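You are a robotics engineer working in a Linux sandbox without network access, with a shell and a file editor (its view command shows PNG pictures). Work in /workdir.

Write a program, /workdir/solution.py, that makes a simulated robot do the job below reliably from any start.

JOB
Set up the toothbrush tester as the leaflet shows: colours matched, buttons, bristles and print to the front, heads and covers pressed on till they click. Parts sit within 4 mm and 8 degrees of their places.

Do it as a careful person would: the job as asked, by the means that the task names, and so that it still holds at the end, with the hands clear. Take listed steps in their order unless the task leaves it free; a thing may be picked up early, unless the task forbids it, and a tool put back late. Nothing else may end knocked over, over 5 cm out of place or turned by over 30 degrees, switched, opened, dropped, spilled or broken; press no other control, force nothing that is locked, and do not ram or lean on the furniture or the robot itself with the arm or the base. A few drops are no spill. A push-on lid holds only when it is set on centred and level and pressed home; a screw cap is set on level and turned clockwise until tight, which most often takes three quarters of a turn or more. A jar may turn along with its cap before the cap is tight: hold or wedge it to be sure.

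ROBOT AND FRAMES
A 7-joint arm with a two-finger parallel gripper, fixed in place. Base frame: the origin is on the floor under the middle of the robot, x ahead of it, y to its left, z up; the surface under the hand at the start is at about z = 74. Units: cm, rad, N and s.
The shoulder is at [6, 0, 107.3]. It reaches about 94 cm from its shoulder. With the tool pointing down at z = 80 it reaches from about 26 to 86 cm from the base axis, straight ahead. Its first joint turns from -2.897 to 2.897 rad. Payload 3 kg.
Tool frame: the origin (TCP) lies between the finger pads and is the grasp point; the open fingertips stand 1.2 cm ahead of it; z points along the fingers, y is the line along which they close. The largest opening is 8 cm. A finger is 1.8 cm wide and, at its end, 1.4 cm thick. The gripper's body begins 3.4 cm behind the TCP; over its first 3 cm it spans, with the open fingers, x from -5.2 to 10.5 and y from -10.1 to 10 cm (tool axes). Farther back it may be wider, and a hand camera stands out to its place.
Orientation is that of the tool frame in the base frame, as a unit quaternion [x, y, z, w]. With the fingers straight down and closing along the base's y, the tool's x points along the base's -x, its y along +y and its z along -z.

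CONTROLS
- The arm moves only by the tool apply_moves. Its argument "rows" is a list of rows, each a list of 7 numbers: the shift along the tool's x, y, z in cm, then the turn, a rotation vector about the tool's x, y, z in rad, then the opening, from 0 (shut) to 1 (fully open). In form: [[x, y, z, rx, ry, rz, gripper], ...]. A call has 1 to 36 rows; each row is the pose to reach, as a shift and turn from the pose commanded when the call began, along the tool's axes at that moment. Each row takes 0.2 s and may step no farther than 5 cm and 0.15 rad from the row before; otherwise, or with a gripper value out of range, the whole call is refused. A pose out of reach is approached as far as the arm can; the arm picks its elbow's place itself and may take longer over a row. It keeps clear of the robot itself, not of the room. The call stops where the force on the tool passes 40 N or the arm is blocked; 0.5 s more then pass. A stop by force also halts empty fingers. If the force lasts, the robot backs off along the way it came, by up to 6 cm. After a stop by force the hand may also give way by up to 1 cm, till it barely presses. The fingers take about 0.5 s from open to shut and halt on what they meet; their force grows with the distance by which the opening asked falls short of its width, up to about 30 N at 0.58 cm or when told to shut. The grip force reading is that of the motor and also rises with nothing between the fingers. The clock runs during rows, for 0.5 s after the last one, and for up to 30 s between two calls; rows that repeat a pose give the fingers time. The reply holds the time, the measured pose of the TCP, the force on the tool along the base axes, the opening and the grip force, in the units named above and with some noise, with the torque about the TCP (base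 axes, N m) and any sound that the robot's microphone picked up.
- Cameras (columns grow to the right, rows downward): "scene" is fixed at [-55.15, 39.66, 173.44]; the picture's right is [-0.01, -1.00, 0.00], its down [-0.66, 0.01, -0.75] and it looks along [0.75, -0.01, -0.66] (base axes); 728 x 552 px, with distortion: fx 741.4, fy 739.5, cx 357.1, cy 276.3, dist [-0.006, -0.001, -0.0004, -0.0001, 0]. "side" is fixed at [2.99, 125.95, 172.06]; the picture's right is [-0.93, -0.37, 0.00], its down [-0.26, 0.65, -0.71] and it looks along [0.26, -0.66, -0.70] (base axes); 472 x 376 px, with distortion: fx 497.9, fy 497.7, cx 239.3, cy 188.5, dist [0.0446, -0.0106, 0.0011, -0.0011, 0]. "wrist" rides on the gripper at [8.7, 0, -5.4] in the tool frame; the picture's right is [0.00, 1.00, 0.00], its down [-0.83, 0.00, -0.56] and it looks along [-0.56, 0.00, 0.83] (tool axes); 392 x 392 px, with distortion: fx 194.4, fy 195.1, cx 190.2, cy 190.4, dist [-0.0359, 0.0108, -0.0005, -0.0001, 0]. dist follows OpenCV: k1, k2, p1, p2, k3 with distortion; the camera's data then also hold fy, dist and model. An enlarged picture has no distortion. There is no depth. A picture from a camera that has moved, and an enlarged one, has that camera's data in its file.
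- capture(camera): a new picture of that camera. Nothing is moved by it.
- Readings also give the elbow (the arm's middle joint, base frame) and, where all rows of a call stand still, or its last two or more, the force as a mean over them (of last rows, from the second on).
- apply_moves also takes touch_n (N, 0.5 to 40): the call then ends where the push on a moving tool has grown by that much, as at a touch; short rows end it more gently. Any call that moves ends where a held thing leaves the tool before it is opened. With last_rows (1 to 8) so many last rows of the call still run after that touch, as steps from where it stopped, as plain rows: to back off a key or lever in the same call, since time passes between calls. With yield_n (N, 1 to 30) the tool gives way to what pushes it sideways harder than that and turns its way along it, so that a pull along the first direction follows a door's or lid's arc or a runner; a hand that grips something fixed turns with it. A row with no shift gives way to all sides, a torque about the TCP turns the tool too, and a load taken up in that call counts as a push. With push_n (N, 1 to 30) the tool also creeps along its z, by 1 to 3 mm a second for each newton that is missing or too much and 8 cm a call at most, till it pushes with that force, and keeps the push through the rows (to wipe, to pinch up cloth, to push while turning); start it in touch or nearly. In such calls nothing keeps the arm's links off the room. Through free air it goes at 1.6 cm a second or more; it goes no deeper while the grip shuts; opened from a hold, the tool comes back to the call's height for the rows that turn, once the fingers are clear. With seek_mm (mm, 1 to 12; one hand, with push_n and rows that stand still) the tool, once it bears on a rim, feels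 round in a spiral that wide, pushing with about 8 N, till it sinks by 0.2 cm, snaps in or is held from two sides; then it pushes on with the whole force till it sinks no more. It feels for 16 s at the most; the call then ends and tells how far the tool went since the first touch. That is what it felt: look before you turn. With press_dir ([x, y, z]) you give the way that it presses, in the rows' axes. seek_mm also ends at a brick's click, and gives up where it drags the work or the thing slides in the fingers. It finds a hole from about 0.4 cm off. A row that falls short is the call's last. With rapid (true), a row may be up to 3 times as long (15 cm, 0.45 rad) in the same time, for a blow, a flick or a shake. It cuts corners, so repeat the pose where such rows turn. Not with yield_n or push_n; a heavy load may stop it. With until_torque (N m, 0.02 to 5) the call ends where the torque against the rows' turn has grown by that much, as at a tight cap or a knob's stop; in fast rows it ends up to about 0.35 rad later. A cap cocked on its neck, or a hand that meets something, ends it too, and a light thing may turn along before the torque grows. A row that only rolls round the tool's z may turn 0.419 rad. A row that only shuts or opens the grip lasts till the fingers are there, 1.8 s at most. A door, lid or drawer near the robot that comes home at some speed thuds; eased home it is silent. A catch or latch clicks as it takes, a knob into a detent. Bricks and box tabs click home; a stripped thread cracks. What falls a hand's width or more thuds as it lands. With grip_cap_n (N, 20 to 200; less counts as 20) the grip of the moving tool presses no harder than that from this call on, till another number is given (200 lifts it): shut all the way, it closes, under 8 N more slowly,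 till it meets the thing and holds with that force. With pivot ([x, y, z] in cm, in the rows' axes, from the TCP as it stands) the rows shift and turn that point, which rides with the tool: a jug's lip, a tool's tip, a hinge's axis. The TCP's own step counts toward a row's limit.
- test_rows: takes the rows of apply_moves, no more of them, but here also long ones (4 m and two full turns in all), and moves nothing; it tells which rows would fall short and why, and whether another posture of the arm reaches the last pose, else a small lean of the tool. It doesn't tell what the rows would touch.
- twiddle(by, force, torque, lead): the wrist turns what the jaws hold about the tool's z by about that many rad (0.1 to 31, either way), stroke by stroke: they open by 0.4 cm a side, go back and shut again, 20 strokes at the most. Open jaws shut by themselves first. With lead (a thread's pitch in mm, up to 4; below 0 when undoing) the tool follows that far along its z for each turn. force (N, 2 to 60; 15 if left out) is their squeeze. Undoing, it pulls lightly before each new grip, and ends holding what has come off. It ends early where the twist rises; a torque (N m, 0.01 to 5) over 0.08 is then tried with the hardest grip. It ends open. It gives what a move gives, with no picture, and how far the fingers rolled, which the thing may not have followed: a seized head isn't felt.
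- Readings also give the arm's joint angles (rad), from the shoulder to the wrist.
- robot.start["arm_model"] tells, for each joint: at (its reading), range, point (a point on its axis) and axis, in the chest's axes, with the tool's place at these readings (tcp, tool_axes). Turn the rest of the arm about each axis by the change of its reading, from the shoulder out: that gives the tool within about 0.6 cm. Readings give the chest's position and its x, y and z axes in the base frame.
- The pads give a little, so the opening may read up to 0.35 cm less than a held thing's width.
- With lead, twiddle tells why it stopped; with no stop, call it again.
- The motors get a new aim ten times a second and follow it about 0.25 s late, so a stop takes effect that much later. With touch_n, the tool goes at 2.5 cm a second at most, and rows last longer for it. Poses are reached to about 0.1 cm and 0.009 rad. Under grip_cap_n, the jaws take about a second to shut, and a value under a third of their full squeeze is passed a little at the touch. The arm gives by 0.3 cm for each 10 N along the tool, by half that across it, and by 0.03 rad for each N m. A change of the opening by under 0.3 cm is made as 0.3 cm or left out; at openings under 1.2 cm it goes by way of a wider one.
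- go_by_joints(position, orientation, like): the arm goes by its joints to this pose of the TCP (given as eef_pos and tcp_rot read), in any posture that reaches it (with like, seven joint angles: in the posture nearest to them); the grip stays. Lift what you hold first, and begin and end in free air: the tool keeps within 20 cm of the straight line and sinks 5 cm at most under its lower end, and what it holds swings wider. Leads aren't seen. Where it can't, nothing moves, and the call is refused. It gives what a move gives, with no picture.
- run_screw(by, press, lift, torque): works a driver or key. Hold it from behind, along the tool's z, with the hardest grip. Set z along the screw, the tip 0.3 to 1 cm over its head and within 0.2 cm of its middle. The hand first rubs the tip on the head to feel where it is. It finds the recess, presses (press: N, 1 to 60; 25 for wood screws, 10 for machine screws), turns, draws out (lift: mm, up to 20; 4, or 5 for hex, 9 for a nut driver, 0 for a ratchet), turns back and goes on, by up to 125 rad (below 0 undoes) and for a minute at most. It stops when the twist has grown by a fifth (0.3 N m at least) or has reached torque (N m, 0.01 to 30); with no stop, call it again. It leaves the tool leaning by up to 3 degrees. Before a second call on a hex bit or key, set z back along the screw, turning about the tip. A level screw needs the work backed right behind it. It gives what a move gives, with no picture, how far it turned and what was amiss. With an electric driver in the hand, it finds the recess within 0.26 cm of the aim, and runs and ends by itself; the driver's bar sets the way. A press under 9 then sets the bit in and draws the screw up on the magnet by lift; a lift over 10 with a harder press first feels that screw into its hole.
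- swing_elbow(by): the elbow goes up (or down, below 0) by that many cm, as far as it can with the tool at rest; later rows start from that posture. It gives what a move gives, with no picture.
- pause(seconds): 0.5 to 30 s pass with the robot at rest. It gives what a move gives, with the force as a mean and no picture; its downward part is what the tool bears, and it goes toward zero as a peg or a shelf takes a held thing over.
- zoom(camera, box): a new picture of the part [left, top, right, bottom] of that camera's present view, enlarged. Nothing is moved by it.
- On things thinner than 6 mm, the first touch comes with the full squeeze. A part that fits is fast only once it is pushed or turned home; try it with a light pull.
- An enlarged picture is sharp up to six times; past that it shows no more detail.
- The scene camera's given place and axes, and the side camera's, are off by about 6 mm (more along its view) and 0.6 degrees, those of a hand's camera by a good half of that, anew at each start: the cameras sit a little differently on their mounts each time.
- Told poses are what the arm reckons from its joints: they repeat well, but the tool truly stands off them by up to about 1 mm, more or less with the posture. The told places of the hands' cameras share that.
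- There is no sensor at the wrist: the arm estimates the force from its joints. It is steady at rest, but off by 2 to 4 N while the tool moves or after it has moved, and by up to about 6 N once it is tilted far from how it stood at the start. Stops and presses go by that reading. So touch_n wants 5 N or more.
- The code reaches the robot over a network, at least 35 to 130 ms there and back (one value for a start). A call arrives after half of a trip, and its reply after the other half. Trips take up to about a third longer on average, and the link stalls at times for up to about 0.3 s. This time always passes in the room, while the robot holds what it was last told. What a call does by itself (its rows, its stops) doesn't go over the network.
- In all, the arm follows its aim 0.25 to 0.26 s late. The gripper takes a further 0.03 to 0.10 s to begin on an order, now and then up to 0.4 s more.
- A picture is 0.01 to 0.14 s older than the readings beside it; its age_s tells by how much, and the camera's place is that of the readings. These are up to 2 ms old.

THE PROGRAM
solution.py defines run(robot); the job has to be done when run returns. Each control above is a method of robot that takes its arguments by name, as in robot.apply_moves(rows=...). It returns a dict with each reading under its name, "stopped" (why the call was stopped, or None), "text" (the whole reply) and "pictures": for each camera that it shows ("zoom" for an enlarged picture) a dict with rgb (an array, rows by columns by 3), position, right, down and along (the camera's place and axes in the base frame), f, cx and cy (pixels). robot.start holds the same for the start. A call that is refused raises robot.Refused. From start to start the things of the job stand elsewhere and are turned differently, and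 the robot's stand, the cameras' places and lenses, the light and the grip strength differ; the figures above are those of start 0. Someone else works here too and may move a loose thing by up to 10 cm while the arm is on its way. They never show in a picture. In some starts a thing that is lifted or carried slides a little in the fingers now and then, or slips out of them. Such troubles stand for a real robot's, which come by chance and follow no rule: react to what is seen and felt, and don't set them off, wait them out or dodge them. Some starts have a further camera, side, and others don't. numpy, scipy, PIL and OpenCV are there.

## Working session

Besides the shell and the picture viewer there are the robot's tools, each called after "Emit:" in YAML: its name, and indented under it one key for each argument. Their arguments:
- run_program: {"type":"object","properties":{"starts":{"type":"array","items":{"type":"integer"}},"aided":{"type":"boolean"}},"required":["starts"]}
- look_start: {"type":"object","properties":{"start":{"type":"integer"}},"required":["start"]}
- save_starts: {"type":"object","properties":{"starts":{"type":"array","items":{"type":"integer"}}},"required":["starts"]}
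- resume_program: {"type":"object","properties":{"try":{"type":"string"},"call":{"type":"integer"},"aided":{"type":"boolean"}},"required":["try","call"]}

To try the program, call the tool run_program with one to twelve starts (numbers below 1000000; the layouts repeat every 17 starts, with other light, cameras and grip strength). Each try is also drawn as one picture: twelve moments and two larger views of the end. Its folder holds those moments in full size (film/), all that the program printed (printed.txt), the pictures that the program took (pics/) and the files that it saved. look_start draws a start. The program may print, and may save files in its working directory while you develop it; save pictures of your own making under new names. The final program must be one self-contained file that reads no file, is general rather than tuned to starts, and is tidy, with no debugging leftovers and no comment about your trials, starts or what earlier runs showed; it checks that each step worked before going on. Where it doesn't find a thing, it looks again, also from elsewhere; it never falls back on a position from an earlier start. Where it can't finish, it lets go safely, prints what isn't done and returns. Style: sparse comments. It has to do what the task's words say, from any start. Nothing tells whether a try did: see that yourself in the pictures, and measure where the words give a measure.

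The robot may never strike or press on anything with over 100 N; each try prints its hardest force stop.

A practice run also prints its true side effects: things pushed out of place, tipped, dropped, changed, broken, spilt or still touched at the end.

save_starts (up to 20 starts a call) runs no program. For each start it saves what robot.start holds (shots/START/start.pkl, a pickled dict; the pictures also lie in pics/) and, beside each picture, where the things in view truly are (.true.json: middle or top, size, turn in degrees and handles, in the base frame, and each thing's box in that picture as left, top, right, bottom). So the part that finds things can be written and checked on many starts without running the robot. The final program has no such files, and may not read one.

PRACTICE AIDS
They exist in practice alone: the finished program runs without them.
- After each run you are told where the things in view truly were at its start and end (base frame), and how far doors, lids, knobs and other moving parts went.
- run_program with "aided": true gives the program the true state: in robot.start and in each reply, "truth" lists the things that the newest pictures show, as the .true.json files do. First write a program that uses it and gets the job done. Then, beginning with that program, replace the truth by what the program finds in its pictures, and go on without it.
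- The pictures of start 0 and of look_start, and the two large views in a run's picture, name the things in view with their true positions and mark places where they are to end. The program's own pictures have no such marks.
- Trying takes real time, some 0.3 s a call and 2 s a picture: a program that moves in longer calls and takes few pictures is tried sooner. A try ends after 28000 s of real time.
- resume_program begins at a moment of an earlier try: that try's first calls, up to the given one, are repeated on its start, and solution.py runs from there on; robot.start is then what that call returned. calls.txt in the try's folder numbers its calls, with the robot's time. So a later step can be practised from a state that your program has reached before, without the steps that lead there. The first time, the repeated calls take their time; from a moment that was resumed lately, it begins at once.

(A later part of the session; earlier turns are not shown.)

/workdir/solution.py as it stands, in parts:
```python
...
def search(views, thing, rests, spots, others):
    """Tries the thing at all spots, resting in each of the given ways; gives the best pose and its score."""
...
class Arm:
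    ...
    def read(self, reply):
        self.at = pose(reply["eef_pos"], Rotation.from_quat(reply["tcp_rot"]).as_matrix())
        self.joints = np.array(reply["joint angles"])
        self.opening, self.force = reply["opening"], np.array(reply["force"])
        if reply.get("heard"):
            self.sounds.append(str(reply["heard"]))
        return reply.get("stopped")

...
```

View /workdir/runs/044_start420/film.png

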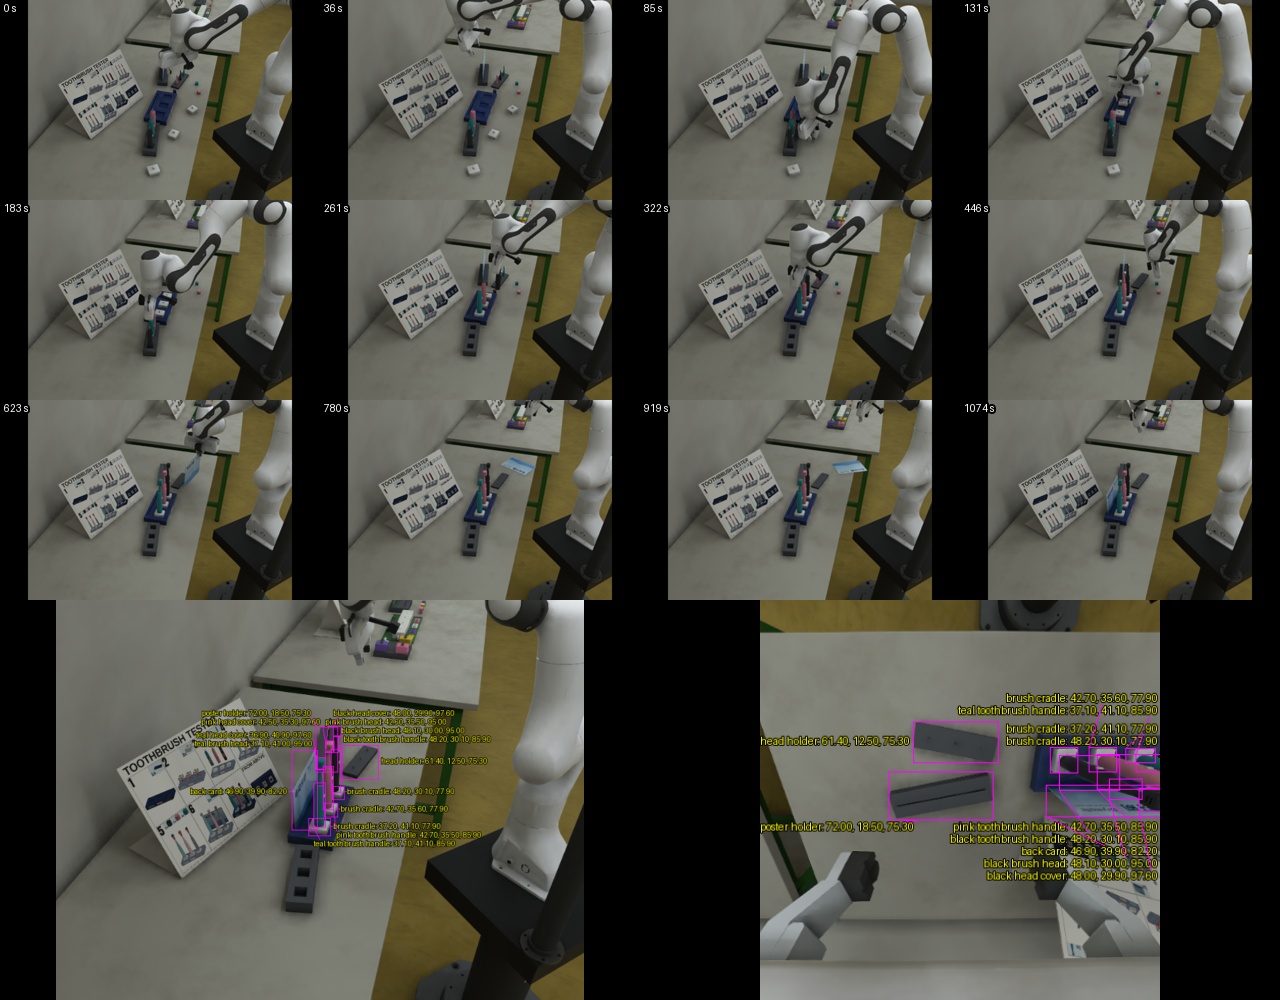

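```bash
cd /workdir && cat src/2_shapes.py src/3_see.py
```

```text
# ---------------------------------------------------------------- the things

@dataclass
class Shape:
    solids: list            # convex pieces as (vertices, ink); ink None is the thing's own colour
    marks: tuple = ()       # flat marks as (vertices, ink, outward normal)

    def __post_init__(self):
        self.vertices = np.vstack([v for v, _ in self.solids])
        self.skin = np.vstack([skin(v) for v, _ in self.solids])
        self.planes = [np.unique(ConvexHull(v).equations.round(4), axis=0) for v, _ in self.solids]


def skin(vertices, step=0.9):
    """Points all over the surface of a convex piece."""
    points = []
    for a, b, c in vertices[ConvexHull(vertices).simplices]:
        n = int(max(norm(a - b), norm(b - c), norm(c - a)) / step) + 1
        i, j = np.triu_indices(n + 1)
        points.append(a + np.outer(j / n, b - a) + np.outer(i / n, c - b))
    points = np.vstack(points)
    points = points[np.argsort(-norm(points - vertices.mean(0)))]
    return points[np.unique(np.round(points / (0.6 * step)), axis=0, return_index=True)[1]]


POCKETS = (-7.8, 0.0, 7.8)
SOCKETS = {"handle": (-6.2, 0, 6.2), "head": (-5.5, 0, 5.5)}
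ROUND = ("handle", "head")
SHAPES = {
    "plinth": Shape([(slab(12.49, 5.98, 0.3, 3), None)],
                    [(slab(10.05, 0.17, 2.93, 2.93) + (0, 4.6, 0), "black", Z)]
                    + [(slab(2.08, 2.48, 2.96, 2.96) + (u, -1.2, 0), "black", Z) for u in POCKETS]
                    + [(rounded(2.64, 0.76, 0.7, -6)[:, [0, 2, 1]] + (u, 0, 1.64), "white", -Y) for u in POCKETS]),
    "cradle": Shape([(np.vstack([rounded(2.0 - cut, 2.4 - cut, 0.22 - cut, z) for cut, z in
                                 ((0.1, 0), (0, 0.17), (0, 2.02), (0.09, 2.13), (0.2, 2.2))]), None),
                     (np.vstack([slab(0.5, 0.3, 2.2, 3.1), slab(0.4, 0.2, 3.1, 3.2)]), None)]),
    "handle": Shape([(lathe((0, 1.3), (0.2, 1.35), (6.7, 1.35), (12.4, 1.145), (13.0, 0.79)), None),
                     (lathe((13.0, 0.19), (14.66, 0.19), (14.8, 0.1)), "steel")],
                    [(disc(9.5, (-1.26, 0.52)), "white", -Y)]
                    + [(disc(z, (-1.37, 0.135)), "white", -Y) for z in (5.78, 6.58, 7.38)]),
    "head": Shape([(lathe((0, 0.72), (1.14, 0.72), (1.99, 0.66), (3.59, 0.4)), None),
                   (lathe((3.59, 0.4), (5.9, 0.28)), None),
                   (disc(6.3, (0.3, 0.61), (-0.3, 0.61)), None),
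                   (disc(6.3, (-0.3, 0.56), (-0.89, 0.56)), "bristle")],
                  [(disc(6.3, (-0.91, 0.31)), "sky", -Y)]),
    "cover": Shape([(np.vstack([rounded(half, half, r, z) for half, r, z in
                                ((0.95, 0.46, 0), (0.95, 0.46, 1.75), (0.86, 0.39, 1.95), (0.65, 0.28, 2.1))]), None)],
                   [(box((-0.4, 0.4), (-0.95,), (z - 0.075, z + 0.075)) @ side.T, "black", side @ -Y)
                    for side in (turn(k * np.pi / 2 * Z) for k in range(4)) for z in (0.8, 1.3)]
                   + [(slab(0.665, 0.665, 0.11, 0.11), "black", -Z)]),
    "card": Shape([(slab(10, 0.15, 0, 14), None)]),
    "handle holder": Shape([(slab(9.5, 3, 0, 3.4), None)]),
    "head holder": Shape([(slab(8.5, 2.5, 0, 1.2), None)]
                         + [(lathe((1.2, 0.18), (2.6, 0.18)) + u * X, "steel") for u in SOCKETS["head"]]),
    "poster holder": Shape([(slab(11.25, 3, 0, 2.6), None)]),
    "leaflet": Shape([(np.array([[x, y, z] for x in (-21, 21)
                                 for y, z in ((0, 0), (0.4, 0), (14.1, 26.5), (14.5, 26.3))]), None)]),
}


def finger_pieces(opening):
    """The fingers' outline in the tool frame."""
    h = opening / 2
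    pad = box((-0.95, 0.95), (h - 0.05, h + 1.45), (-1.1, 1.25))
    shank = np.vstack([box((-1.0, 1.0), (h + 0.5, h + 1.6), (-0.2,)), box((-1.3, 1.3), (h + 0.6, h + 2.9), (-3.6,))])
    return [piece * (1, side, 1) for piece in (pad, shank) for side in (-1, 1)]


@dataclass(eq=False)
class Thing:
    kind: str
    ink: str
    T: np.ndarray = None
    base: "Thing" = None        # what it belongs on
    seat: tuple = None          # its place there
    done: bool = False
    clicked: bool = False
    fallen: bool = False        # it may lie any way up
    faced: bool = True          # it is known which side is its front
    lost: np.ndarray = None     # its pose when it slipped out of the hand
    refuted: tuple = ()         # places where a close look did not find it
    shunned: tuple = ()         # grasps that came to nothing
    tries: int = 0
    shape: Shape = None

    def __post_init__(self):
        self.shape = self.shape or SHAPES[self.kind]

    @property
    def name(self):
        return f"{self.ink} {self.kind}" if self.ink in COLOURS else self.kind

    def points(self, T=None):
        return apply(self.T if T is None else T, self.shape.vertices)

    def middle(self, T=None):
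        points = self.points(T)
        return (points.min(0) + points.max(0)) / 2

    @property
    def size(self):
        return np.ptp(self.shape.vertices, axis=0).max()

    def resting(self, R):
        """The pose with these axes in which the thing touches the table at the origin."""
        return pose((0, 0, TABLE - (self.shape.vertices @ R[2]).min()), R)

    def mishaps(self, hold):
        return sum(norm(rotvec(inverse(hold) @ T)) < 0.2 for T in self.shunned)

    def pieces(self):
        return [apply(self.T, vertices) for vertices, _ in self.shape.solids]

    def hides(self, eye, points):
        """Which of the points lie behind this thing, seen from the eye."""
        eye, points = apply(inverse(self.T), eye), apply(inverse(self.T), points)
        hidden = np.zeros(len(points), bool)
        for planes in self.shape.planes:
            start, end = planes[:, :3] @ eye + planes[:, 3] - 0.12, points @ planes[:, :3].T + planes[:, 3] - 0.12
            t = start / np.where(abs(start - end) < 1e-9, 1e-9, start - end)
            enter, leave = np.where(start > 0, t, 0).max(1), np.where((start <= 0) & (end > 0), t, 1).min(1)
            hidden |= (enter < leave) & ~((start > 0) & (end > 0)).any(1)
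        return hidden


# ---------------------------------------------------------------- pictures

CAMERA = pose((8.67, 0, -5.34), turn(-0.5971 * Y) @ turn(np.pi / 2 * Z))
INKS = {
    "teal": (-1, 0.8, 0.2), "pink": (1, -1, 0), "blue": (-0.5, -0.5, 1), "sky": (-1, 0, 1),
    "black": (-0.33, -0.33, -0.33), "grey": (-0.33, -0.33, -0.33), "white": (0.4, 0.4, 0.2),
}


class View:
    """A picture, with its camera's pose and what of the hand is in the way."""

    def __init__(self, picture, camera, blinds=()):
        self.rgb = np.asarray(picture["rgb"])[..., :3].astype(np.float32)
        self.smooth = cv2.GaussianBlur(self.rgb, (0, 0), 0.9)
        self.f, self.centre = picture["f"], np.array([picture["cx"], picture["cy"]])
        self.camera = camera
        self.size = np.array(self.rgb.shape[1::-1])
        self.blind = self.draw(blinds, grow=2 + int(self.f / 150))

    def project(self, points):
        q = (points - self.camera[:3, 3]) @ self.camera[:3, :3]
        return self.centre + self.f * q[..., :2] / np.maximum(q[..., 2:], 0.3)

    def draw(self, pieces, grow=0):
        mask = np.zeros(self.rgb.shape[:2], np.uint8)
        for piece in pieces:
            corners = np.clip(self.project(piece), -1e4, 1e4) * 16
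            cv2.fillConvexPoly(mask, cv2.convexHull(corners.astype(np.int32)), 1, shift=4)
        if grow:
            mask = cv2.dilate(mask, cv2.getStructuringElement(cv2.MORPH_ELLIPSE, (2 * grow + 1,) * 2))
        return mask > 0

    def sample(self, pixels, image=None):
        pixels = np.asarray(pixels, np.float32).reshape(-1, *np.shape(pixels)[-2:])
        return cv2.remap(self.smooth if image is None else image, pixels, None, cv2.INTER_CUBIC,
                         borderMode=cv2.BORDER_REPLICATE)

    def shows(self, pixels, border=3):
        inside = ((pixels >= border) & (pixels < self.size - border)).all(-1)
        col, row = np.clip(pixels, 0, self.size - 1).astype(int).T
        return inside & ~self.blind[row, col]

    def scale(self, point):
        return self.f / ((point - self.camera[:3, 3]) @ self.camera[:3, 2])


def rim(view, vertices, T, step):
    """Points along the outline of a convex piece, their outward normals in the picture, and that outline."""
    pixels = view.project(apply(T, vertices))
    a = cv2.convexHull(pixels.astype(np.float32), returnPoints=False)[:, 0]
    b = np.roll(a, -1)
    run = pixels[b] - pixels[a]
    length = np.maximum(norm(run), 1e-6)
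    normals = np.c_[run[:, 1], -run[:, 0]] / length[:, None]
    normals *= np.sign(((pixels[a] - pixels[a].mean(0)) * normals).sum())
    n = int(np.clip(length.sum() / step, 8, 400))
    # A board that is seen edge-on shows its place only by its two ends, so these count for more.
    edge_on = len(vertices) == 8 and cv2.contourArea(pixels[a].astype(np.float32)) < 0.02 * length.sum() ** 2
    tips = edge_on & (length > 2) & (length < 0.04 * length.sum())
    length = np.where(tips, 0.2 * length.sum(), length)
    ends = np.cumsum(length)
    along = (np.arange(n) + 0.5) * ends[-1] / n
    k = np.searchsorted(ends, along)
    t = 1 - (ends[k] - along) / length[k]
    t = np.where(tips[k], 0.35 + 0.3 * t, t)[:, None]
    return vertices[a[k]] * (1 - t) + vertices[b[k]] * t, normals[k], (pixels[a], normals)


def outline(view, thing, T, others=(), step=5):
    """The edges of a thing that the view should show, as (points in the thing's frame, normals, ink)."""
    rims = [rim(view, vertices, T, step) for vertices, _ in thing.shape.solids]
    edges = []
    for i, ((points, normals, _), (_, ink)) in enumerate(zip(rims, thing.shape.solids)):
        pixels = view.project(apply(T, points))
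        keep = view.shows(pixels)
        for j, (_, _, (corners, sides)) in enumerate(rims):
            if j != i:
                keep &= ((pixels + 1.5 * normals) @ sides.T - (corners * sides).sum(1)).max(1) > 0.5
        edges.append((points[keep], normals[keep], ink or thing.ink))
    for vertices, ink, normal in thing.shape.marks:
        if angle(T[:3, :3] @ normal, view.camera[:3, 3] - apply(T, vertices.mean(0))) < 1.25:
            points, normals, _ = rim(view, vertices, T, step * 0.6)
            keep = view.shows(view.project(apply(T, points)))
            edges.append((points[keep], normals[keep], ink))
    for other in others:
        seen = [~other.hides(view.camera[:3, 3], apply(T, points)) for points, _, _ in edges]
        edges = [(points[keep], normals[keep], ink) for (points, normals, ink), keep in zip(edges, seen)]
    return [edge for edge in edges if len(edge[0])]


def in_front(view, thing, T, others):
    """Those of the other things that may hide some of this one."""
    pixels = view.project(thing.points(T))
    low, high = pixels.min(0) - 15, pixels.max(0) + 15
    spans = [(other, view.project(other.points())) for other in others if other is not thing]
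    return [other for other, span in spans if (span.max(0) > low).all() and (span.min(0) < high).all()]


def find_edges(view, pixels, normals, ink, reach):
    """Searches along each normal for the edge of a patch of that ink; gives its offset and how clear it is."""
    offsets = np.arange(-np.ceil(reach) - 3, np.ceil(reach) + 3.1, 0.5)
    spots = pixels[:, None] + normals[:, None] * offsets[:, None]
    side = 1.3 * normals[:, None, ::-1] * (1, -1)
    profile = (view.sample(spots) + view.sample(spots + side) + view.sample(spots - side)) / 3
    slope = np.gradient(profile, axis=1) * 2
    steep = norm(slope) / np.sqrt(3)
    fall = np.maximum(-slope @ np.array(INKS.get(ink, (0, 0, 0))), 0.35 * steep)
    level = profile.mean(2) + 15
    score = np.sqrt(fall / level) * np.exp(-0.5 * (offsets / (0.8 * reach + 0.5)) ** 2)
    score[:, :6] = score[:, -6:] = 0
    rows = np.arange(len(pixels))[:, None]
    near = score.argmax(1)[:, None].clip(4, len(offsets) - 5) + np.arange(-3, 4)
    best = near[rows, steep[rows, near].argmax(1)[:, None]]
    a, b, c = (steep[rows, best + k][:, 0] for k in (-1, 0, 1))
    offset = offsets[best[:, 0]] + 0.5 * np.clip(0.5 * (a - c) / np.minimum(a - 2 * b + c, -1e-6), -1, 1)
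    clear = np.clip((fall / level)[rows, near].max(1) / 0.012 - 0.5, 0, 1) * (b >= np.maximum(a, c))
    return offset, clear


def matches(view, thing, T, reach, others=()):
    """Pairs the thing's outline with edges in the picture: points, normals, found pixels and weights."""
    found = []
    for points, normals, ink in outline(view, thing, T, others):
        pixels = view.project(apply(T, points))
        offset, clear = find_edges(view, pixels, normals, ink, reach)
        found.append((points, normals, pixels + normals * offset[:, None], clear))
    if not found:
        return np.zeros((0, 3)), np.zeros((0, 2)), np.zeros((0, 2)), np.zeros(0)
    return tuple(np.concatenate(part) for part in zip(*found))


@dataclass
class Fit:
    T: np.ndarray
    met: int        # points of the outline that lie on an edge in the pictures
    missed: int

    @property
    def share(self):
        return self.met / max(self.met + self.missed, 25)


def fit(views, thing, T, slack, reach, others=(), frame=None):
    """Fits the thing's outline to the views, from pose T. slack is how far it may be off along and about the
    axes of frame (by default the room's axes at its middle), and reach how far its edges may be. Several views
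    may each be a little off sideways, as the arm's error differs with its posture."""
    frame = pose(thing.middle(T)) if frame is None else frame
    local = inverse(frame) @ T
    scales = [max(view.scale(thing.middle(T)), 0) for view in views]
    wobble = [0.06 * (len(views) > 1)] * 2 * len(views)
    prior = 1 / np.maximum([*slack, 0.2 + 0.01 * min(scales), *wobble], 1e-5) ** 2
    screens = [in_front(view, thing, T, others) for view in views]
    x = np.zeros(len(prior))

    def seen_in(k):
        return shifted(T, views[k].camera[:3, :2] @ x[7 + 2 * k:9 + 2 * k])

    for share in (1, 1, 0.6, 0.35, 0.2, 0.1, 0, 0):
        spans = [np.clip(share * reach * scale, 2 + 0.03 * scale, 70) for scale in scales]
        pairs = [matches(view, thing, seen_in(k), spans[k], screens[k]) for k, view in enumerate(views)]
        for _ in range(4):
            H, g, met = np.diag(prior), -prior * x, []
            for k, (view, (points, normals, found, clear)) in enumerate(zip(views, pairs)):
                world = apply(seen_in(k), points)
                pixels = view.project(world)
                miss = ((found - pixels) * normals).sum(1) - x[6]
                depth = (world - view.camera[:3, 3]) @ view.camera[:3, 2]
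                pull = np.c_[view.f * normals, -((pixels - view.centre) * normals).sum(1)] / depth[:, None]
                sideways = np.kron(np.eye(len(views))[k], pull[:, :2])
                pull = pull @ view.camera[:3, :3].T @ frame[:3, :3]
                J = np.c_[pull, np.cross(apply(inverse(frame), world) - x[:3], pull), np.ones(len(miss)), sideways]
                weight = 0.25 * clear / (1 + (miss / (0.35 * spans[k])) ** 2) ** 2 / max(1, 0.2 * spans[k]) ** 2
                H += J.T @ (J * weight[:, None])
                g += J.T @ (miss * weight)
                met.append((clear > 0.3) & (abs(miss) < 1.0 + 0.012 * scales[k]))
            x += np.linalg.solve(H, g)
            T = frame @ pose(x[:3], turn(x[3:6])) @ local
    met = np.concatenate(met)
    return Fit(T, int(met.sum()), int((~met).sum()))


def fit_held(view, part, tool, grip, opening, others, far=False):
    """Fits a part between the fingers; it counts as having slid only if that agrees clearly better."""
    fingers = Thing("fingers", "grey", tool, shape=Shape([(piece, None) for piece in finger_pieces(opening)]))
    settings = dict(others=[*others, fingers], frame=tool)
    if part.kind == "card":
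        slack = (0.1, 0.05, 0.1, 0.01, 0.005, 0.01)
        still = fit([view], part, tool @ grip, slack, 0.3, **settings)
        starts = [tool @ grip @ pose(along * X) for along in np.arange(-3, 3.1, 0.3)]
        slid = still if still.share > 0.55 else best_fit([view], part, starts, slack, 0.3, **settings)
        return slid if slid.share > 0.9 else still
    roll = 0.03 if part.kind in ROUND else 0.005
    still = fit([view], part, tool @ grip, (0.04, 0.04, 0.04, 0.005, 0.005, roll), 0.1, **settings)
    slides, slack = [(0, 0, 0)], (0.4, 0.05, 0.4, 0.01, 0.1, 3 * roll)
    if far:
        slides = product(np.linspace(-0.6, 0.6, 7), np.arange(-0.7, 3.6, 0.7), [0])
    elif part.kind == "head" and still.share < 0.92:
        slides = product((0, -0.15, 0.15), np.arange(-0.4, 1.1, 0.2), (0, -0.25, 0.25, -0.5, 0.5))
    elif still.share < 0.85:
        slides = product((0, -0.2, 0.2), (0, 0.5, 1.0), (0, -0.25, 0.25) if part.kind in ROUND else [0])
    starts = [shifted(tool @ pose(R=turn(swing * Y)) @ grip, -drop * Z) @ standing(0, 0, 0, spin)
              for swing, drop, spin in slides]
    slid = best_fit([view], part, starts, slack, 0.4, **settings)
    return fit([view], part, slid.T, slack, 0.15, **settings) if slid.share > still.share + 0.05 else still


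def best_fit(views, thing, starts, *settings, **options):
    fits = [fit(views, thing, T, *settings, **options) for T in starts]
    return max(fits, key=lambda found: (thing.points(found.T)[:, 2].min() > TABLE - 0.4, found.met - found.missed))
```

```bash
cd /workdir && cat src/*.py > solution.py && cp solution.py src_final2.txt && python - <<'E'
import ast,re
s=open('/workdir/solution.py').read(); t=ast.parse(s)
names=[n.name for n in ast.walk(t) if isinstance(n,(ast.FunctionDef,ast.ClassDef))]
for n in set(names):
    if len(re.findall(r'\b'+n+r'\b',s))<2: print('unused',n)
for n in t.body:
    if isinstance(n,ast.Assign):
        for x in ast.walk(n.targets[0]):
            if isinstance(x,ast.Name) and len(re.findall(r'\b'+x.id+r'\b',s))<2: print('unused const',x.id)
    if isinstance(n,(ast.Import,ast.ImportFrom)):
        for a in n.names:
            k=a.asname or a.name
            if len(re.findall(r'\b'+k+r'\b',s))<2: print('unused import',k)
print([l for l in s.splitlines() if re.search(r'open\(|pickle|truth|print\(',l)])
print(len(s.splitlines()), max(map(len,s.splitlines())))
E
```

```text
['            print(trouble)', '        print("not done: " + ", ".join(left) if left else "the tester is set up")']
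2134 120
```

Emit:
run_program:
  starts: [1017,1018,1019,1020,1021,1022,1023,1024,1025,1026]
  aided: false

```text
start 1017: the program ran to its end; ended at 766 s after 463 calls; force stops 0; side effects: none; picture: runs/045_start1017/film.png
truly, at the start (base frame, cm): brush cradle middle [38.2, -11.8, 75.6], turned -19.0 degrees; teal toothbrush handle middle [48.2, -26.5, 82.0], turned -171.0 degrees; brush cradle middle [40.2, -50.4, 75.6], turned -151.0 degrees; pink toothbrush handle middle [42.1, -27.4, 82.0], turned -171.0 degrees; brush cradle middle [48.3, -45.6, 75.6], turned -121.0 degrees; black toothbrush handle middle [54.3, -25.5, 82.0], turned -171.0 degrees; back card middle [16.1, -66.5, 81.4], turned -126.0 degrees; teal brush head middle [1.8, -60.2, 78.7], turned -150.0 degrees; teal head cover middle [-0.2, -51.4, 75.0], turned -169.0 degrees; pink brush head middle [11.3, -54.8, 78.7], turned -150.0 degrees; pink head cover middle [-1.3, -67.2, 75.0], turned -145.0 degrees; black brush head middle [6.6, -57.5, 78.7], turned -150.0 degrees; black head cover middle [10.3, -37.7, 75.0], turned -126.0 degrees; head holder middle [6.6, -57.6, 75.3], turned -150.0 degrees; poster holder middle [16.1, -66.5, 75.3], turned -126.0 degrees; tester plinth middle [29.4, -43.5, 75.5], turned -135.0 degrees
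truly, at the end (base frame, cm): brush cradle middle [23.0, -48.2, 77.9], turned -135.0 degrees; teal toothbrush handle middle [34.0, -37.2, 85.9], turned -135.0 degrees; brush cradle middle [28.5, -42.7, 77.9], turned 45.0 degrees; pink toothbrush handle middle [28.5, -42.7, 85.9], turned -135.0 degrees; brush cradle middle [34.0, -37.2, 77.9], turned -135.0 degrees; black toothbrush handle middle [23.0, -48.1, 85.9], turned -135.0 degrees; back card middle [32.4, -46.6, 82.2], turned -135.0 degrees; teal brush head middle [33.9, -37.1, 95.0], turned -135.0 degrees; teal head cover middle [33.8, -37.0, 97.6], turned -45.0 degrees; pink brush head middle [28.4, -42.6, 95.0], turned -135.0 degrees; pink head cover middle [28.3, -42.5, 97.6], turned -135.0 degrees; black brush head middle [22.9, -48.1, 95.0], turned -135.0 degrees; black head cover middle [22.8, -47.9, 97.6], turned -45.0 degrees; head holder middle [6.6, -57.6, 75.3], turned -150.0 degrees; poster holder middle [16.1, -66.5, 75.3], turned -126.0 degrees
the cradle is not where it seemed to be
the tester is set up

start 1018: the program ran to its end; ended at 777 s after 449 calls; force stops 0; side effects: none; picture: runs/045_start1018/film.png
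truly, at the start (base frame, cm): brush cradle middle [19.2, 59.6, 75.6], turned -54.0 degrees; teal toothbrush handle middle [28.8, 67.0, 82.0], turned -40.0 degrees; brush cradle middle [38.4, 69.7, 75.6], turned 24.0 degrees; pink toothbrush handle middle [33.6, 63.0, 82.0], turned -40.0 degrees; brush cradle middle [26.1, 48.5, 75.6], turned 124.0 degrees; black toothbrush handle middle [24.0, 70.9, 82.0], turned -40.0 degrees; back card middle [73.9, 28.1, 81.4], turned -54.0 degrees; teal brush head middle [66.5, 22.0, 78.7], turned -42.0 degrees; teal head cover middle [53.1, 18.7, 75.0], turned 141.0 degrees; pink brush head middle [58.3, 29.3, 78.7], turned -42.0 degrees; pink head cover middle [70.6, 17.7, 75.0], turned -30.0 degrees; black brush head middle [62.4, 25.7, 78.7], turned -42.0 degrees; black head cover middle [48.3, 19.5, 75.0], turned -69.0 degrees; head holder middle [62.5, 25.8, 75.3], turned -42.0 degrees
truly, at the end (base frame, cm): brush cradle middle [51.7, 40.7, 77.9], turned -45.0 degrees; teal toothbrush handle middle [40.6, 51.8, 85.9], turned -45.0 degrees; brush cradle middle [40.7, 51.8, 77.9], turned -45.0 degrees; pink toothbrush handle middle [46.2, 46.2, 85.9], turned -45.0 degrees; brush cradle middle [46.2, 46.2, 77.9], turned 135.0 degrees; black toothbrush handle middle [51.7, 40.8, 85.9], turned -45.0 degrees; back card middle [50.5, 50.4, 82.2], turned -45.0 degrees; teal brush head middle [40.6, 51.7, 95.0], turned -45.0 degrees; teal head cover middle [40.4, 51.6, 97.6], turned 135.0 degrees; pink brush head middle [46.1, 46.2, 95.0], turned -45.0 degrees; pink head cover middle [46.0, 46.0, 97.6], turned -44.0 degrees; black brush head middle [51.6, 40.7, 95.0], turned -45.0 degrees; black head cover middle [51.5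, 40.6, 97.6], turned -45.0 degrees; head holder middle [62.5, 25.8, 75.3], turned -42.0 degrees; poster holder middle [73.9, 28.1, 75.3], turned -54.0 degrees
the tester is set up

start 1019: the program ran to its end; ended at 689 s after 413 calls; force stops 0; side effects: none; picture: runs/045_start1019/film.png
truly, at the start (base frame, cm): brush cradle middle [21.7, 56.9, 75.6], turned -37.0 degrees; teal toothbrush handle middle [32.5, 61.2, 82.0], turned -39.0 degrees; brush cradle middle [57.8, 52.1, 75.6], turned 178.0 degrees; pink toothbrush handle middle [37.4, 57.3, 82.0], turned -39.0 degrees; brush cradle middle [37.6, 35.4, 75.6], turned 85.0 degrees; black toothbrush handle middle [27.7, 65.0, 82.0], turned -39.0 degrees; back card middle [78.0, 35.0, 81.4], turned -42.0 degrees; teal brush head middle [72.3, 17.0, 78.7], turned -28.0 degrees; teal head cover middle [53.8, 24.7, 75.0], turned -90.0 degrees; pink brush head middle [62.7, 22.2, 78.7], turned -28.0 degrees; pink head cover middle [62.0, 12.6, 75.0], turned -71.0 degrees; black brush head middle [67.5, 19.6, 78.7], turned -28.0 degrees; black head cover middle [43.2, 24.8, 75.0], turned -18.0 degrees; tester plinth middle [50.5, 43.5, 75.5], turned -45.0 degrees; handle holder middle [32.5, 61.2, 75.7], turned -39.0 degrees; head holder middle [67.6, 19.7, 75.3], turned -28.0 degrees
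truly, at the end (base frame, cm): brush cradle middle [55.3, 37.1, 77.9], turned -45.0 degrees; teal toothbrush handle middle [44.1, 48.2, 85.9], turned -45.0 degrees; brush cradle middle [49.7, 42.7, 77.9], turned 135.0 degrees; pink toothbrush handle middle [49.7, 42.7, 85.9], turned -45.0 degrees; brush cradle middle [44.2, 48.2, 77.9], turned 135.0 degrees; black toothbrush handle middle [55.3, 37.2, 85.9], turned -45.0 degrees; back card middle [53.6, 46.6, 82.2], turned -45.0 degrees; teal brush head middle [44.1, 48.1, 95.0], turned -45.0 degrees; teal head cover middle [43.9, 48.0, 97.6], turned -135.0 degrees; pink brush head middle [49.6, 42.6, 95.0], turned -45.0 degrees; pink head cover middle [49.5, 42.5, 97.6], turned -135.0 degrees; black brush head middle [55.2, 37.1, 95.0], turned -44.0 degrees; black head cover middle [55.1, 36.9, 97.6], turned -45.0 degrees; head holder middle [67.6, 19.7, 75.3], turned -28.0 degrees; poster holder middle [78.0, 34.9, 75.3], turned -42.0 degrees
the tester is set up

start 1020: the program ran to its end; ended at 780 s after 442 calls; force stops 0; side effects: none; picture: runs/045_start1020/film.png
truly, at the start (base frame, cm): brush cradle middle [19.9, 72.7, 75.6], turned 100.0 degrees; teal toothbrush handle middle [16.9, 53.7, 82.0], turned -41.0 degrees; brush cradle middle [27.2, 28.5, 75.6], turned -135.0 degrees; pink toothbrush handle middle [21.6, 49.6, 82.0], turned -41.0 degrees; brush cradle middle [14.1, 39.4, 75.6], turned -120.0 degrees; black toothbrush handle middle [12.2, 57.8, 82.0], turned -41.0 degrees; back card middle [68.6, 30.7, 81.4], turned -39.0 degrees; teal brush head middle [58.0, 12.2, 78.7], turned -44.0 degrees; teal head cover middle [49.8, 9.8, 75.0], turned 73.0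 degrees; pink brush head middle [50.0, 19.8, 78.7], turned -44.0 degrees; pink head cover middle [62.7, 8.3, 75.0], turned -60.0 degrees; black brush head middle [54.0, 16.0, 78.7], turned -44.0 degrees; black head cover middle [36.6, 16.0, 75.0], turned -72.0 degrees; tester plinth middle [40.0, 40.0, 75.5], turned -45.0 degrees; handle holder middle [16.9, 53.7, 75.7], turned -41.0 degrees; leaflet middle [67.7, 61.5, 87.3], turned -38.0 degrees
truly, at the end (base frame, cm): brush cradle middle [39.1, 39.2, 77.9], turned -45.0 degrees; teal toothbrush handle middle [33.6, 44.7, 85.9], turned -45.0 degrees; brush cradle middle [33.6, 44.7, 77.9], turned -45.0 degrees; pink toothbrush handle middle [39.1, 39.2, 85.9], turned -45.0 degrees; brush cradle middle [44.7, 33.6, 77.9], turned 135.0 degrees; black toothbrush handle middle [44.7, 33.6, 85.9], turned -45.0 degrees; back card middle [43.0, 43.0, 82.2], turned -45.0 degrees; teal brush head middle [33.5, 44.6, 95.0], turned -45.0 degrees; teal head cover middle [33.4, 44.5, 97.6], turned -45.0 degrees; pink brush head middle [39.0, 39.1, 95.0], turned -45.0 degrees; pink head cover middle [38.9, 39.0, 97.6], turned 45.0 degrees; black brush head middle [44.6, 33.5, 95.0], turned -45.0 degrees; black head cover middle [44.5, 33.4, 97.6], turned -45.0 degrees; head holder middle [54.1, 16.0, 75.3], turned -44.0 degrees; poster holder middle [68.6, 30.7, 75.3], turned -39.0 degrees
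the tester is set up

start 1021: the program ran to its end; ended at 1200 s after 727 calls; force stops 12, the hardest at 43 N; side effects: none; picture: runs/045_start1021/film.png
truly, at the start (base frame, cm): brush cradle middle [26.0, 39.2, 75.6], turned 178.0 degrees; teal toothbrush handle middle [25.7, 72.6, 82.0], turned -65.0 degrees; brush cradle middle [32.7, 31.5, 75.6], turned -11.0 degrees; pink toothbrush handle middle [28.3, 67.0, 82.0], turned -65.0 degrees; brush cradle middle [5.8, 75.8, 75.6], turned 61.0 degrees; black toothbrush handle middle [23.0, 78.2, 82.0], turned -65.0 degrees; back card middle [64.8, 40.4, 81.4], turned -42.0 degrees; teal brush head middle [55.1, 22.0, 78.7], turned -56.0 degrees; teal head cover middle [47.9, 19.5, 75.0], turned -46.0 degrees; pink brush head middle [49.0, 31.2, 78.7], turned -56.0 degrees; pink head cover middle [45.7, 14.4, 75.0], turned -27.0 degrees; black brush head middle [52.1, 26.6, 78.7], turned -56.0 degrees; black head cover middle [41.2, 22.1, 75.0], turned -47.0 degrees; tester plinth middle [40.0, 47.0, 75.5], turned -45.0 degrees; handle holder middle [25.7, 72.6, 75.7], turned -65.0 degrees
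truly, at the end (base frame, cm): brush cradle middle [33.6, 51.8, 77.9], turned 135.0 degrees; teal toothbrush handle middle [33.6, 51.8, 85.9], turned -45.0 degrees; brush cradle middle [39.1, 46.2, 77.9], turned -45.0 degrees; pink toothbrush handle middle [39.2, 46.2, 85.9], turned -45.0 degrees; brush cradle middle [44.7, 40.7, 77.9], turned 135.0 degrees; black toothbrush handle middle [44.7, 40.7, 85.9], turned -45.0 degrees; back card middle [43.3, 50.4, 82.2], turned -45.0 degrees; teal brush head middle [33.5, 51.7, 95.0], turned -46.0 degrees; teal head cover middle [47.9, 19.5, 75.0], turned -46.0 degrees; pink brush head middle [39.1, 46.2, 95.0], turned -45.0 degrees; pink head cover middle [38.9, 46.0, 97.6], turned 45.0 degrees; black brush head middle [44.6, 40.6, 95.0], turned -45.0 degrees; black head cover middle [44.5, 40.4, 97.6], turned -44.0 degrees; tester plinth middle [40.0, 47.0, 75.5], turned -45.0 degrees
the cradle slipped out
not done: teal head, teal cover

start 1022: the program ran to its end; ended at 714 s after 437 calls; force stops 0; side effects: none; picture: runs/045_start1022/film.png
truly, at the start (base frame, cm): brush cradle middle [30.2, 21.1, 75.6], turned -73.0 degrees; teal toothbrush handle middle [16.1, 48.9, 82.0], turned -43.0 degrees; brush cradle middle [15.3, 39.0, 75.6], turned -44.0 degrees; pink toothbrush handle middle [20.7, 44.7, 82.0], turned -43.0 degrees; brush cradle middle [30.7, 60.2, 75.6], turned 50.0 degrees; black toothbrush handle middle [11.6, 53.1, 82.0], turned -43.0 degrees; back card middle [71.0, 19.3, 81.4], turned -37.0 degrees; teal brush head middle [56.5, 4.6, 78.7], turned -48.0 degrees; teal head cover middle [45.7, 2.5, 75.0], turned -43.0 degrees; pink brush head middle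 [49.1, 12.7, 78.7], turned -48.0 degrees; pink head cover middle [56.7, 13.7, 75.0], turned -10.0 degrees; black brush head middle [52.8, 8.6, 78.7], turned -48.0 degrees; black head cover middle [38.4, 6.6, 75.0], turned -34.0 degrees; head holder middle [52.9, 8.7, 75.3], turned -48.0 degrees; poster holder middle [71.0, 19.3, 75.3], turned -37.0 degrees; tester plinth middle [39.9, 32.9, 75.5], turned -45.0 degrees
truly, at the end (base frame, cm): brush cradle middle [39.1, 32.1, 77.9], turned -45.0 degrees; teal toothbrush handle middle [33.6, 37.6, 85.9], turned -46.0 degrees; brush cradle middle [44.6, 26.6, 77.9], turned -45.0 degrees; pink toothbrush handle middle [39.1, 32.1, 85.9], turned -45.0 degrees; brush cradle middle [33.6, 37.6, 77.9], turned 135.0 degrees; black toothbrush handle middle [44.6, 26.6, 85.9], turned -45.0 degrees; back card middle [43.0, 36.0, 82.2], turned -45.0 degrees; teal brush head middle [33.5, 37.5, 95.0], turned -44.0 degrees; teal head cover middle [33.4, 37.4, 97.6], turned -44.0 degrees; pink brush head middle [39.0, 32.1, 95.0], turned -46.0 degrees; pink head cover middle [38.9, 31.9, 97.6], turned 44.0 degrees; black brush head middle [44.5, 26.5, 95.0], turned -45.0 degrees; black head cover middle [44.4, 26.4, 97.6], turned 134.0 degrees; head holder middle [52.9, 8.7, 75.3], turned -48.0 degrees; poster holder middle [71.0, 19.3, 75.3], turned -37.0 degrees
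the tester is set up

start 1023: the program ran to its end; ended at 1166 s after 628 calls; force stops 0; side effects: none; picture: runs/045_start1023/film.png
truly, at the start (base frame, cm): brush cradle middle [21.1, 67.0, 75.6], turned -18.0 degrees; teal toothbrush handle middle [10.1, 61.7, 82.0], turned -31.0 degrees; brush cradle middle [12.5, 36.1, 75.6], turned 62.0 degrees; pink toothbrush handle middle [15.5, 58.5, 82.0], turned -31.0 degrees; brush cradle middle [41.9, 49.3, 75.6], turned 150.0 degrees; black toothbrush handle middle [4.8, 64.9, 82.0], turned -31.0 degrees; back card middle [58.1, 28.9, 81.4], turned -18.0 degrees; teal brush head middle [54.8, 13.8, 78.7], turned -46.0 degrees; teal head cover middle [40.8, 10.8, 75.0], turned 145.0 degrees; pink brush head middle [47.1, 21.7, 78.7], turned -46.0 degrees; pink head cover middle [44.5, 4.1, 75.0], turned -24.0 degrees; black brush head middle [50.9, 17.8, 78.7], turned -46.0 degrees; black head cover middle [40.0, 17.6, 75.0], turned -65.0 degrees; head holder middle [51.0, 17.9, 75.3], turned -46.0 degrees; poster holder middle [58.1, 28.9, 75.3], turned -18.0 degrees
truly, at the end (base frame, cm): brush cradle middle [32.1, 39.1, 77.9], turned -45.0 degrees; teal toothbrush handle middle [26.5, 44.7, 85.9], turned -45.0 degrees; brush cradle middle [37.6, 33.6, 77.9], turned 135.0 degrees; pink toothbrush handle middle [32.1, 39.1, 85.9], turned -45.0 degrees; brush cradle middle [26.5, 44.7, 77.9], turned 135.0 degrees; black toothbrush handle middle [37.6, 33.6, 85.9], turned -45.0 degrees; back card middle [36.0, 43.0, 82.2], turned -45.0 degrees; teal brush head middle [26.4, 44.6, 95.0], turned -45.0 degrees; teal head cover middle [26.3, 44.5, 97.6], turned 45.0 degrees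; pink brush head middle [32.0, 39.0, 95.0], turned -44.0 degrees; pink head cover middle [31.9, 38.9, 97.6], turned 47.0 degrees; black brush head middle [37.5, 33.5, 95.0], turned -43.0 degrees; black head cover middle [37.4, 33.4, 97.6], turned -44.0 degrees; head holder middle [51.0, 17.8, 75.3], turned -46.0 degrees; poster holder middle [58.1, 28.9, 75.3], turned -18.0 degrees
the cradle is not where it seemed to be
the teal cover slipped out
the tester is set up

start 1024: the program ran to its end; ended at 741 s after 464 calls; force stops 0; side effects: none; picture: runs/045_start1024/film.png
truly, at the start (base frame, cm): brush cradle middle [3.3, 56.3, 75.6], turned -7.0 degrees; teal toothbrush handle middle [12.4, 60.8, 82.0], turned -55.0 degrees; brush cradle middle [30.3, 30.6, 75.6], turned -149.0 degrees; pink toothbrush handle middle [15.9, 55.7, 82.0], turned -55.0 degrees; brush cradle middle [0.5, 76.6, 75.6], turned 164.0 degrees; black toothbrush handle middle [8.8, 65.9, 82.0], turned -55.0 degrees; back card middle [68.6, 27.4, 81.4], turned -52.0 degrees; teal brush head middle [57.1, 18.0, 78.7], turned -37.0 degrees; teal head cover middle [32.3, 19.3, 75.0], turned -42.0 degrees; pink brush head middle [48.3, 24.7, 78.7], turned -37.0 degrees; pink head cover middle [48.1, 14.4, 75.0], turned -139.0 degrees; black brush head middle [52.7, 21.4, 78.7], turned -37.0 degrees; black head cover middle [36.7, 16.6, 75.0], turned -13.0 degrees; head holder middle [52.8, 21.4, 75.3], turned -37.0 degrees; poster holder middle [68.6, 27.4, 75.3], turned -52.0 degrees
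truly, at the end (base frame, cm): brush cradle middle [41.1, 37.1, 77.9], turned -45.0 degrees; teal toothbrush handle middle [30.1, 48.2, 85.9], turned -45.0 degrees; brush cradle middle [30.1, 48.2, 77.9], turned -45.0 degrees; pink toothbrush handle middle [35.6, 42.7, 85.9], turned -45.0 degrees; brush cradle middle [35.6, 42.7, 77.9], turned 135.0 degrees; black toothbrush handle middle [41.1, 37.1, 85.9], turned -45.0 degrees; back card middle [39.5, 46.6, 82.2], turned -45.0 degrees; teal brush head middle [30.0, 48.1, 95.0], turned -45.0 degrees; teal head cover middle [29.9, 48.0, 97.6], turned -45.0 degrees; pink brush head middle [35.5, 42.6, 95.0], turned -45.0 degrees; pink head cover middle [35.3, 42.5, 97.6], turned -135.0 degrees; black brush head middle [41.1, 37.1, 95.0], turned -45.0 degrees; black head cover middle [40.9, 36.9, 97.6], turned 45.0 degrees; head holder middle [52.7, 21.4, 75.3], turned -37.0 degrees; poster holder middle [68.6, 27.4, 75.3], turned -52.0 degrees
the fingers did not get round the teal cover
the tester is set up

start 1025: the program ran to its end; ended at 1040 s after 593 calls; force stops 0; side effects: none; picture: runs/045_start1025/film.png
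truly, at the start (base frame, cm): brush cradle middle [28.6, 43.5, 75.6], turned 115.0 degrees; teal toothbrush handle middle [29.3, 68.3, 82.0], turned -58.0 degrees; brush cradle middle [54.3, 62.2, 75.6], turned 39.0 degrees; pink toothbrush handle middle [32.6, 63.0, 82.0], turned -58.0 degrees; brush cradle middle [23.2, 53.9, 75.6], turned 82.0 degrees; black toothbrush handle middle [26.0, 73.5, 82.0], turned -58.0 degrees; back card middle [77.6, 29.0, 81.4], turned -56.0 degrees; teal brush head middle [64.4, 19.2, 78.7], turned -58.0 degrees; teal head cover middle [49.8, 30.0, 75.0], turned -26.0 degrees; pink brush head middle [58.6, 28.6, 78.7], turned -58.0 degrees; pink head cover middle [59.7, 15.2, 75.0], turned -20.0 degrees; black brush head middle [61.5, 23.9, 78.7], turned -58.0 degrees; black head cover middle [49.0, 24.8, 75.0], turned -49.0 degrees; head holder middle [61.6, 24.0, 75.3], turned -58.0 degrees
truly, at the end (base frame, cm): brush cradle middle [46.2, 46.2, 77.9], turned 135.0 degrees; teal toothbrush handle middle [40.7, 51.6, 85.9], turned -45.0 degrees; brush cradle middle [40.7, 51.7, 77.9], turned 135.0 degrees; pink toothbrush handle middle [46.2, 46.2, 85.9], turned -45.0 degrees; brush cradle middle [51.7, 40.6, 77.9], turned -45.0 degrees; black toothbrush handle middle [51.7, 40.6, 85.9], turned -45.0 degrees; back card middle [50.4, 50.4, 82.2], turned -45.0 degrees; teal brush head middle [40.6, 51.5, 95.0], turned -45.0 degrees; teal head cover middle [40.5, 51.4, 97.6], turned -45.0 degrees; pink brush head middle [46.2, 46.1, 95.0], turned -45.0 degrees; pink head cover middle [46.0, 46.0, 97.6], turned 45.0 degrees; black brush head middle [51.6, 40.5, 95.0], turned -45.0 degrees; black head cover middle [51.5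, 40.4, 97.6], turned 45.0 degrees; head holder middle [61.6, 24.0, 75.3], turned -58.0 degrees; poster holder middle [77.5, 29.0, 75.3], turned -56.0 degrees
the cradle slipped out
the black handle slipped out
the black handle slipped out
the card slipped out
the tester is set up

start 1026: the program ran to its end; ended at 761 s after 458 calls; force stops 0; side effects: none; picture: runs/045_start1026/film.png
truly, at the start (base frame, cm): brush cradle middle [7.4, 61.0, 75.6], turned -22.0 degrees; teal toothbrush handle middle [23.4, 74.4, 82.0], turned -49.0 degrees; brush cradle middle [17.9, 44.2, 75.6], turned 169.0 degrees; pink toothbrush handle middle [27.5, 69.8, 82.0], turned -49.0 degrees; brush cradle middle [34.6, 30.2, 75.6], turned 159.0 degrees; black toothbrush handle middle [19.3, 79.1, 82.0], turned -49.0 degrees; back card middle [67.2, 30.0, 81.4], turned -39.0 degrees; teal brush head middle [62.2, 21.6, 78.7], turned -19.0 degrees; teal head cover middle [46.3, 31.1, 75.0], turned -75.0 degrees; pink brush head middle [51.8, 25.2, 78.7], turned -19.0 degrees; pink head cover middle [49.4, 17.3, 75.0], turned -140.0 degrees; black brush head middle [57.0, 23.4, 78.7], turned -19.0 degrees; black head cover middle [35.8, 23.4, 75.0], turned -20.0 degrees
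truly, at the end (base frame, cm): brush cradle middle [44.6, 40.7, 77.9], turned -45.0 degrees; teal toothbrush handle middle [33.6, 51.7, 85.9], turned -45.0 degrees; brush cradle middle [39.2, 46.2, 77.9], turned 135.0 degrees; pink toothbrush handle middle [39.2, 46.2, 85.9], turned -45.0 degrees; brush cradle middle [33.6, 51.7, 77.9], turned 135.0 degrees; black toothbrush handle middle [44.6, 40.7, 85.9], turned -44.0 degrees; back card middle [43.3, 50.4, 82.2], turned -45.0 degrees; teal brush head middle [33.5, 51.6, 95.0], turned -45.0 degrees; teal head cover middle [33.4, 51.5, 97.6], turned -135.0 degrees; pink brush head middle [39.1, 46.1, 95.0], turned -45.0 degrees; pink head cover middle [39.0, 46.0, 97.6], turned -135.0 degrees; black brush head middle [44.5, 40.7, 95.0], turned -45.0 degrees; black head cover middle [44.4, 40.5, 97.6], turned -45.0 degrees; head holder middle [57.0, 23.5, 75.3], turned -19.0 degrees; poster holder middle [67.2, 30.0, 75.3], turned -39.0 degrees
the pink cover is not where it seemed to be
the tester is set up
```

```bash
cd /workdir; ls runs/045_start1021 runs/045_start1021/film; ls runs/045_start1021/pics | wc -l; cat runs/045_start1021/printed.txt; sed -n '195,330p' runs/045_start1021/calls.txt | paste - - - - | column -t | cut -c1-200
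```

```text
runs/045_start1021:
calls.txt
film
film.png
pics
printed.txt
solution.py

runs/045_start1021/film:
00_0s.png
01_38s.png
02_84s.png
03_122s.png
04_184s.png
05_273s.png
06_424s.png
07_595s.png
08_775s.png
09_907s.png
10_1064s.png
11_1200s.png
292
the cradle slipped out
not done: teal head, teal coverbash: column: command not found
```

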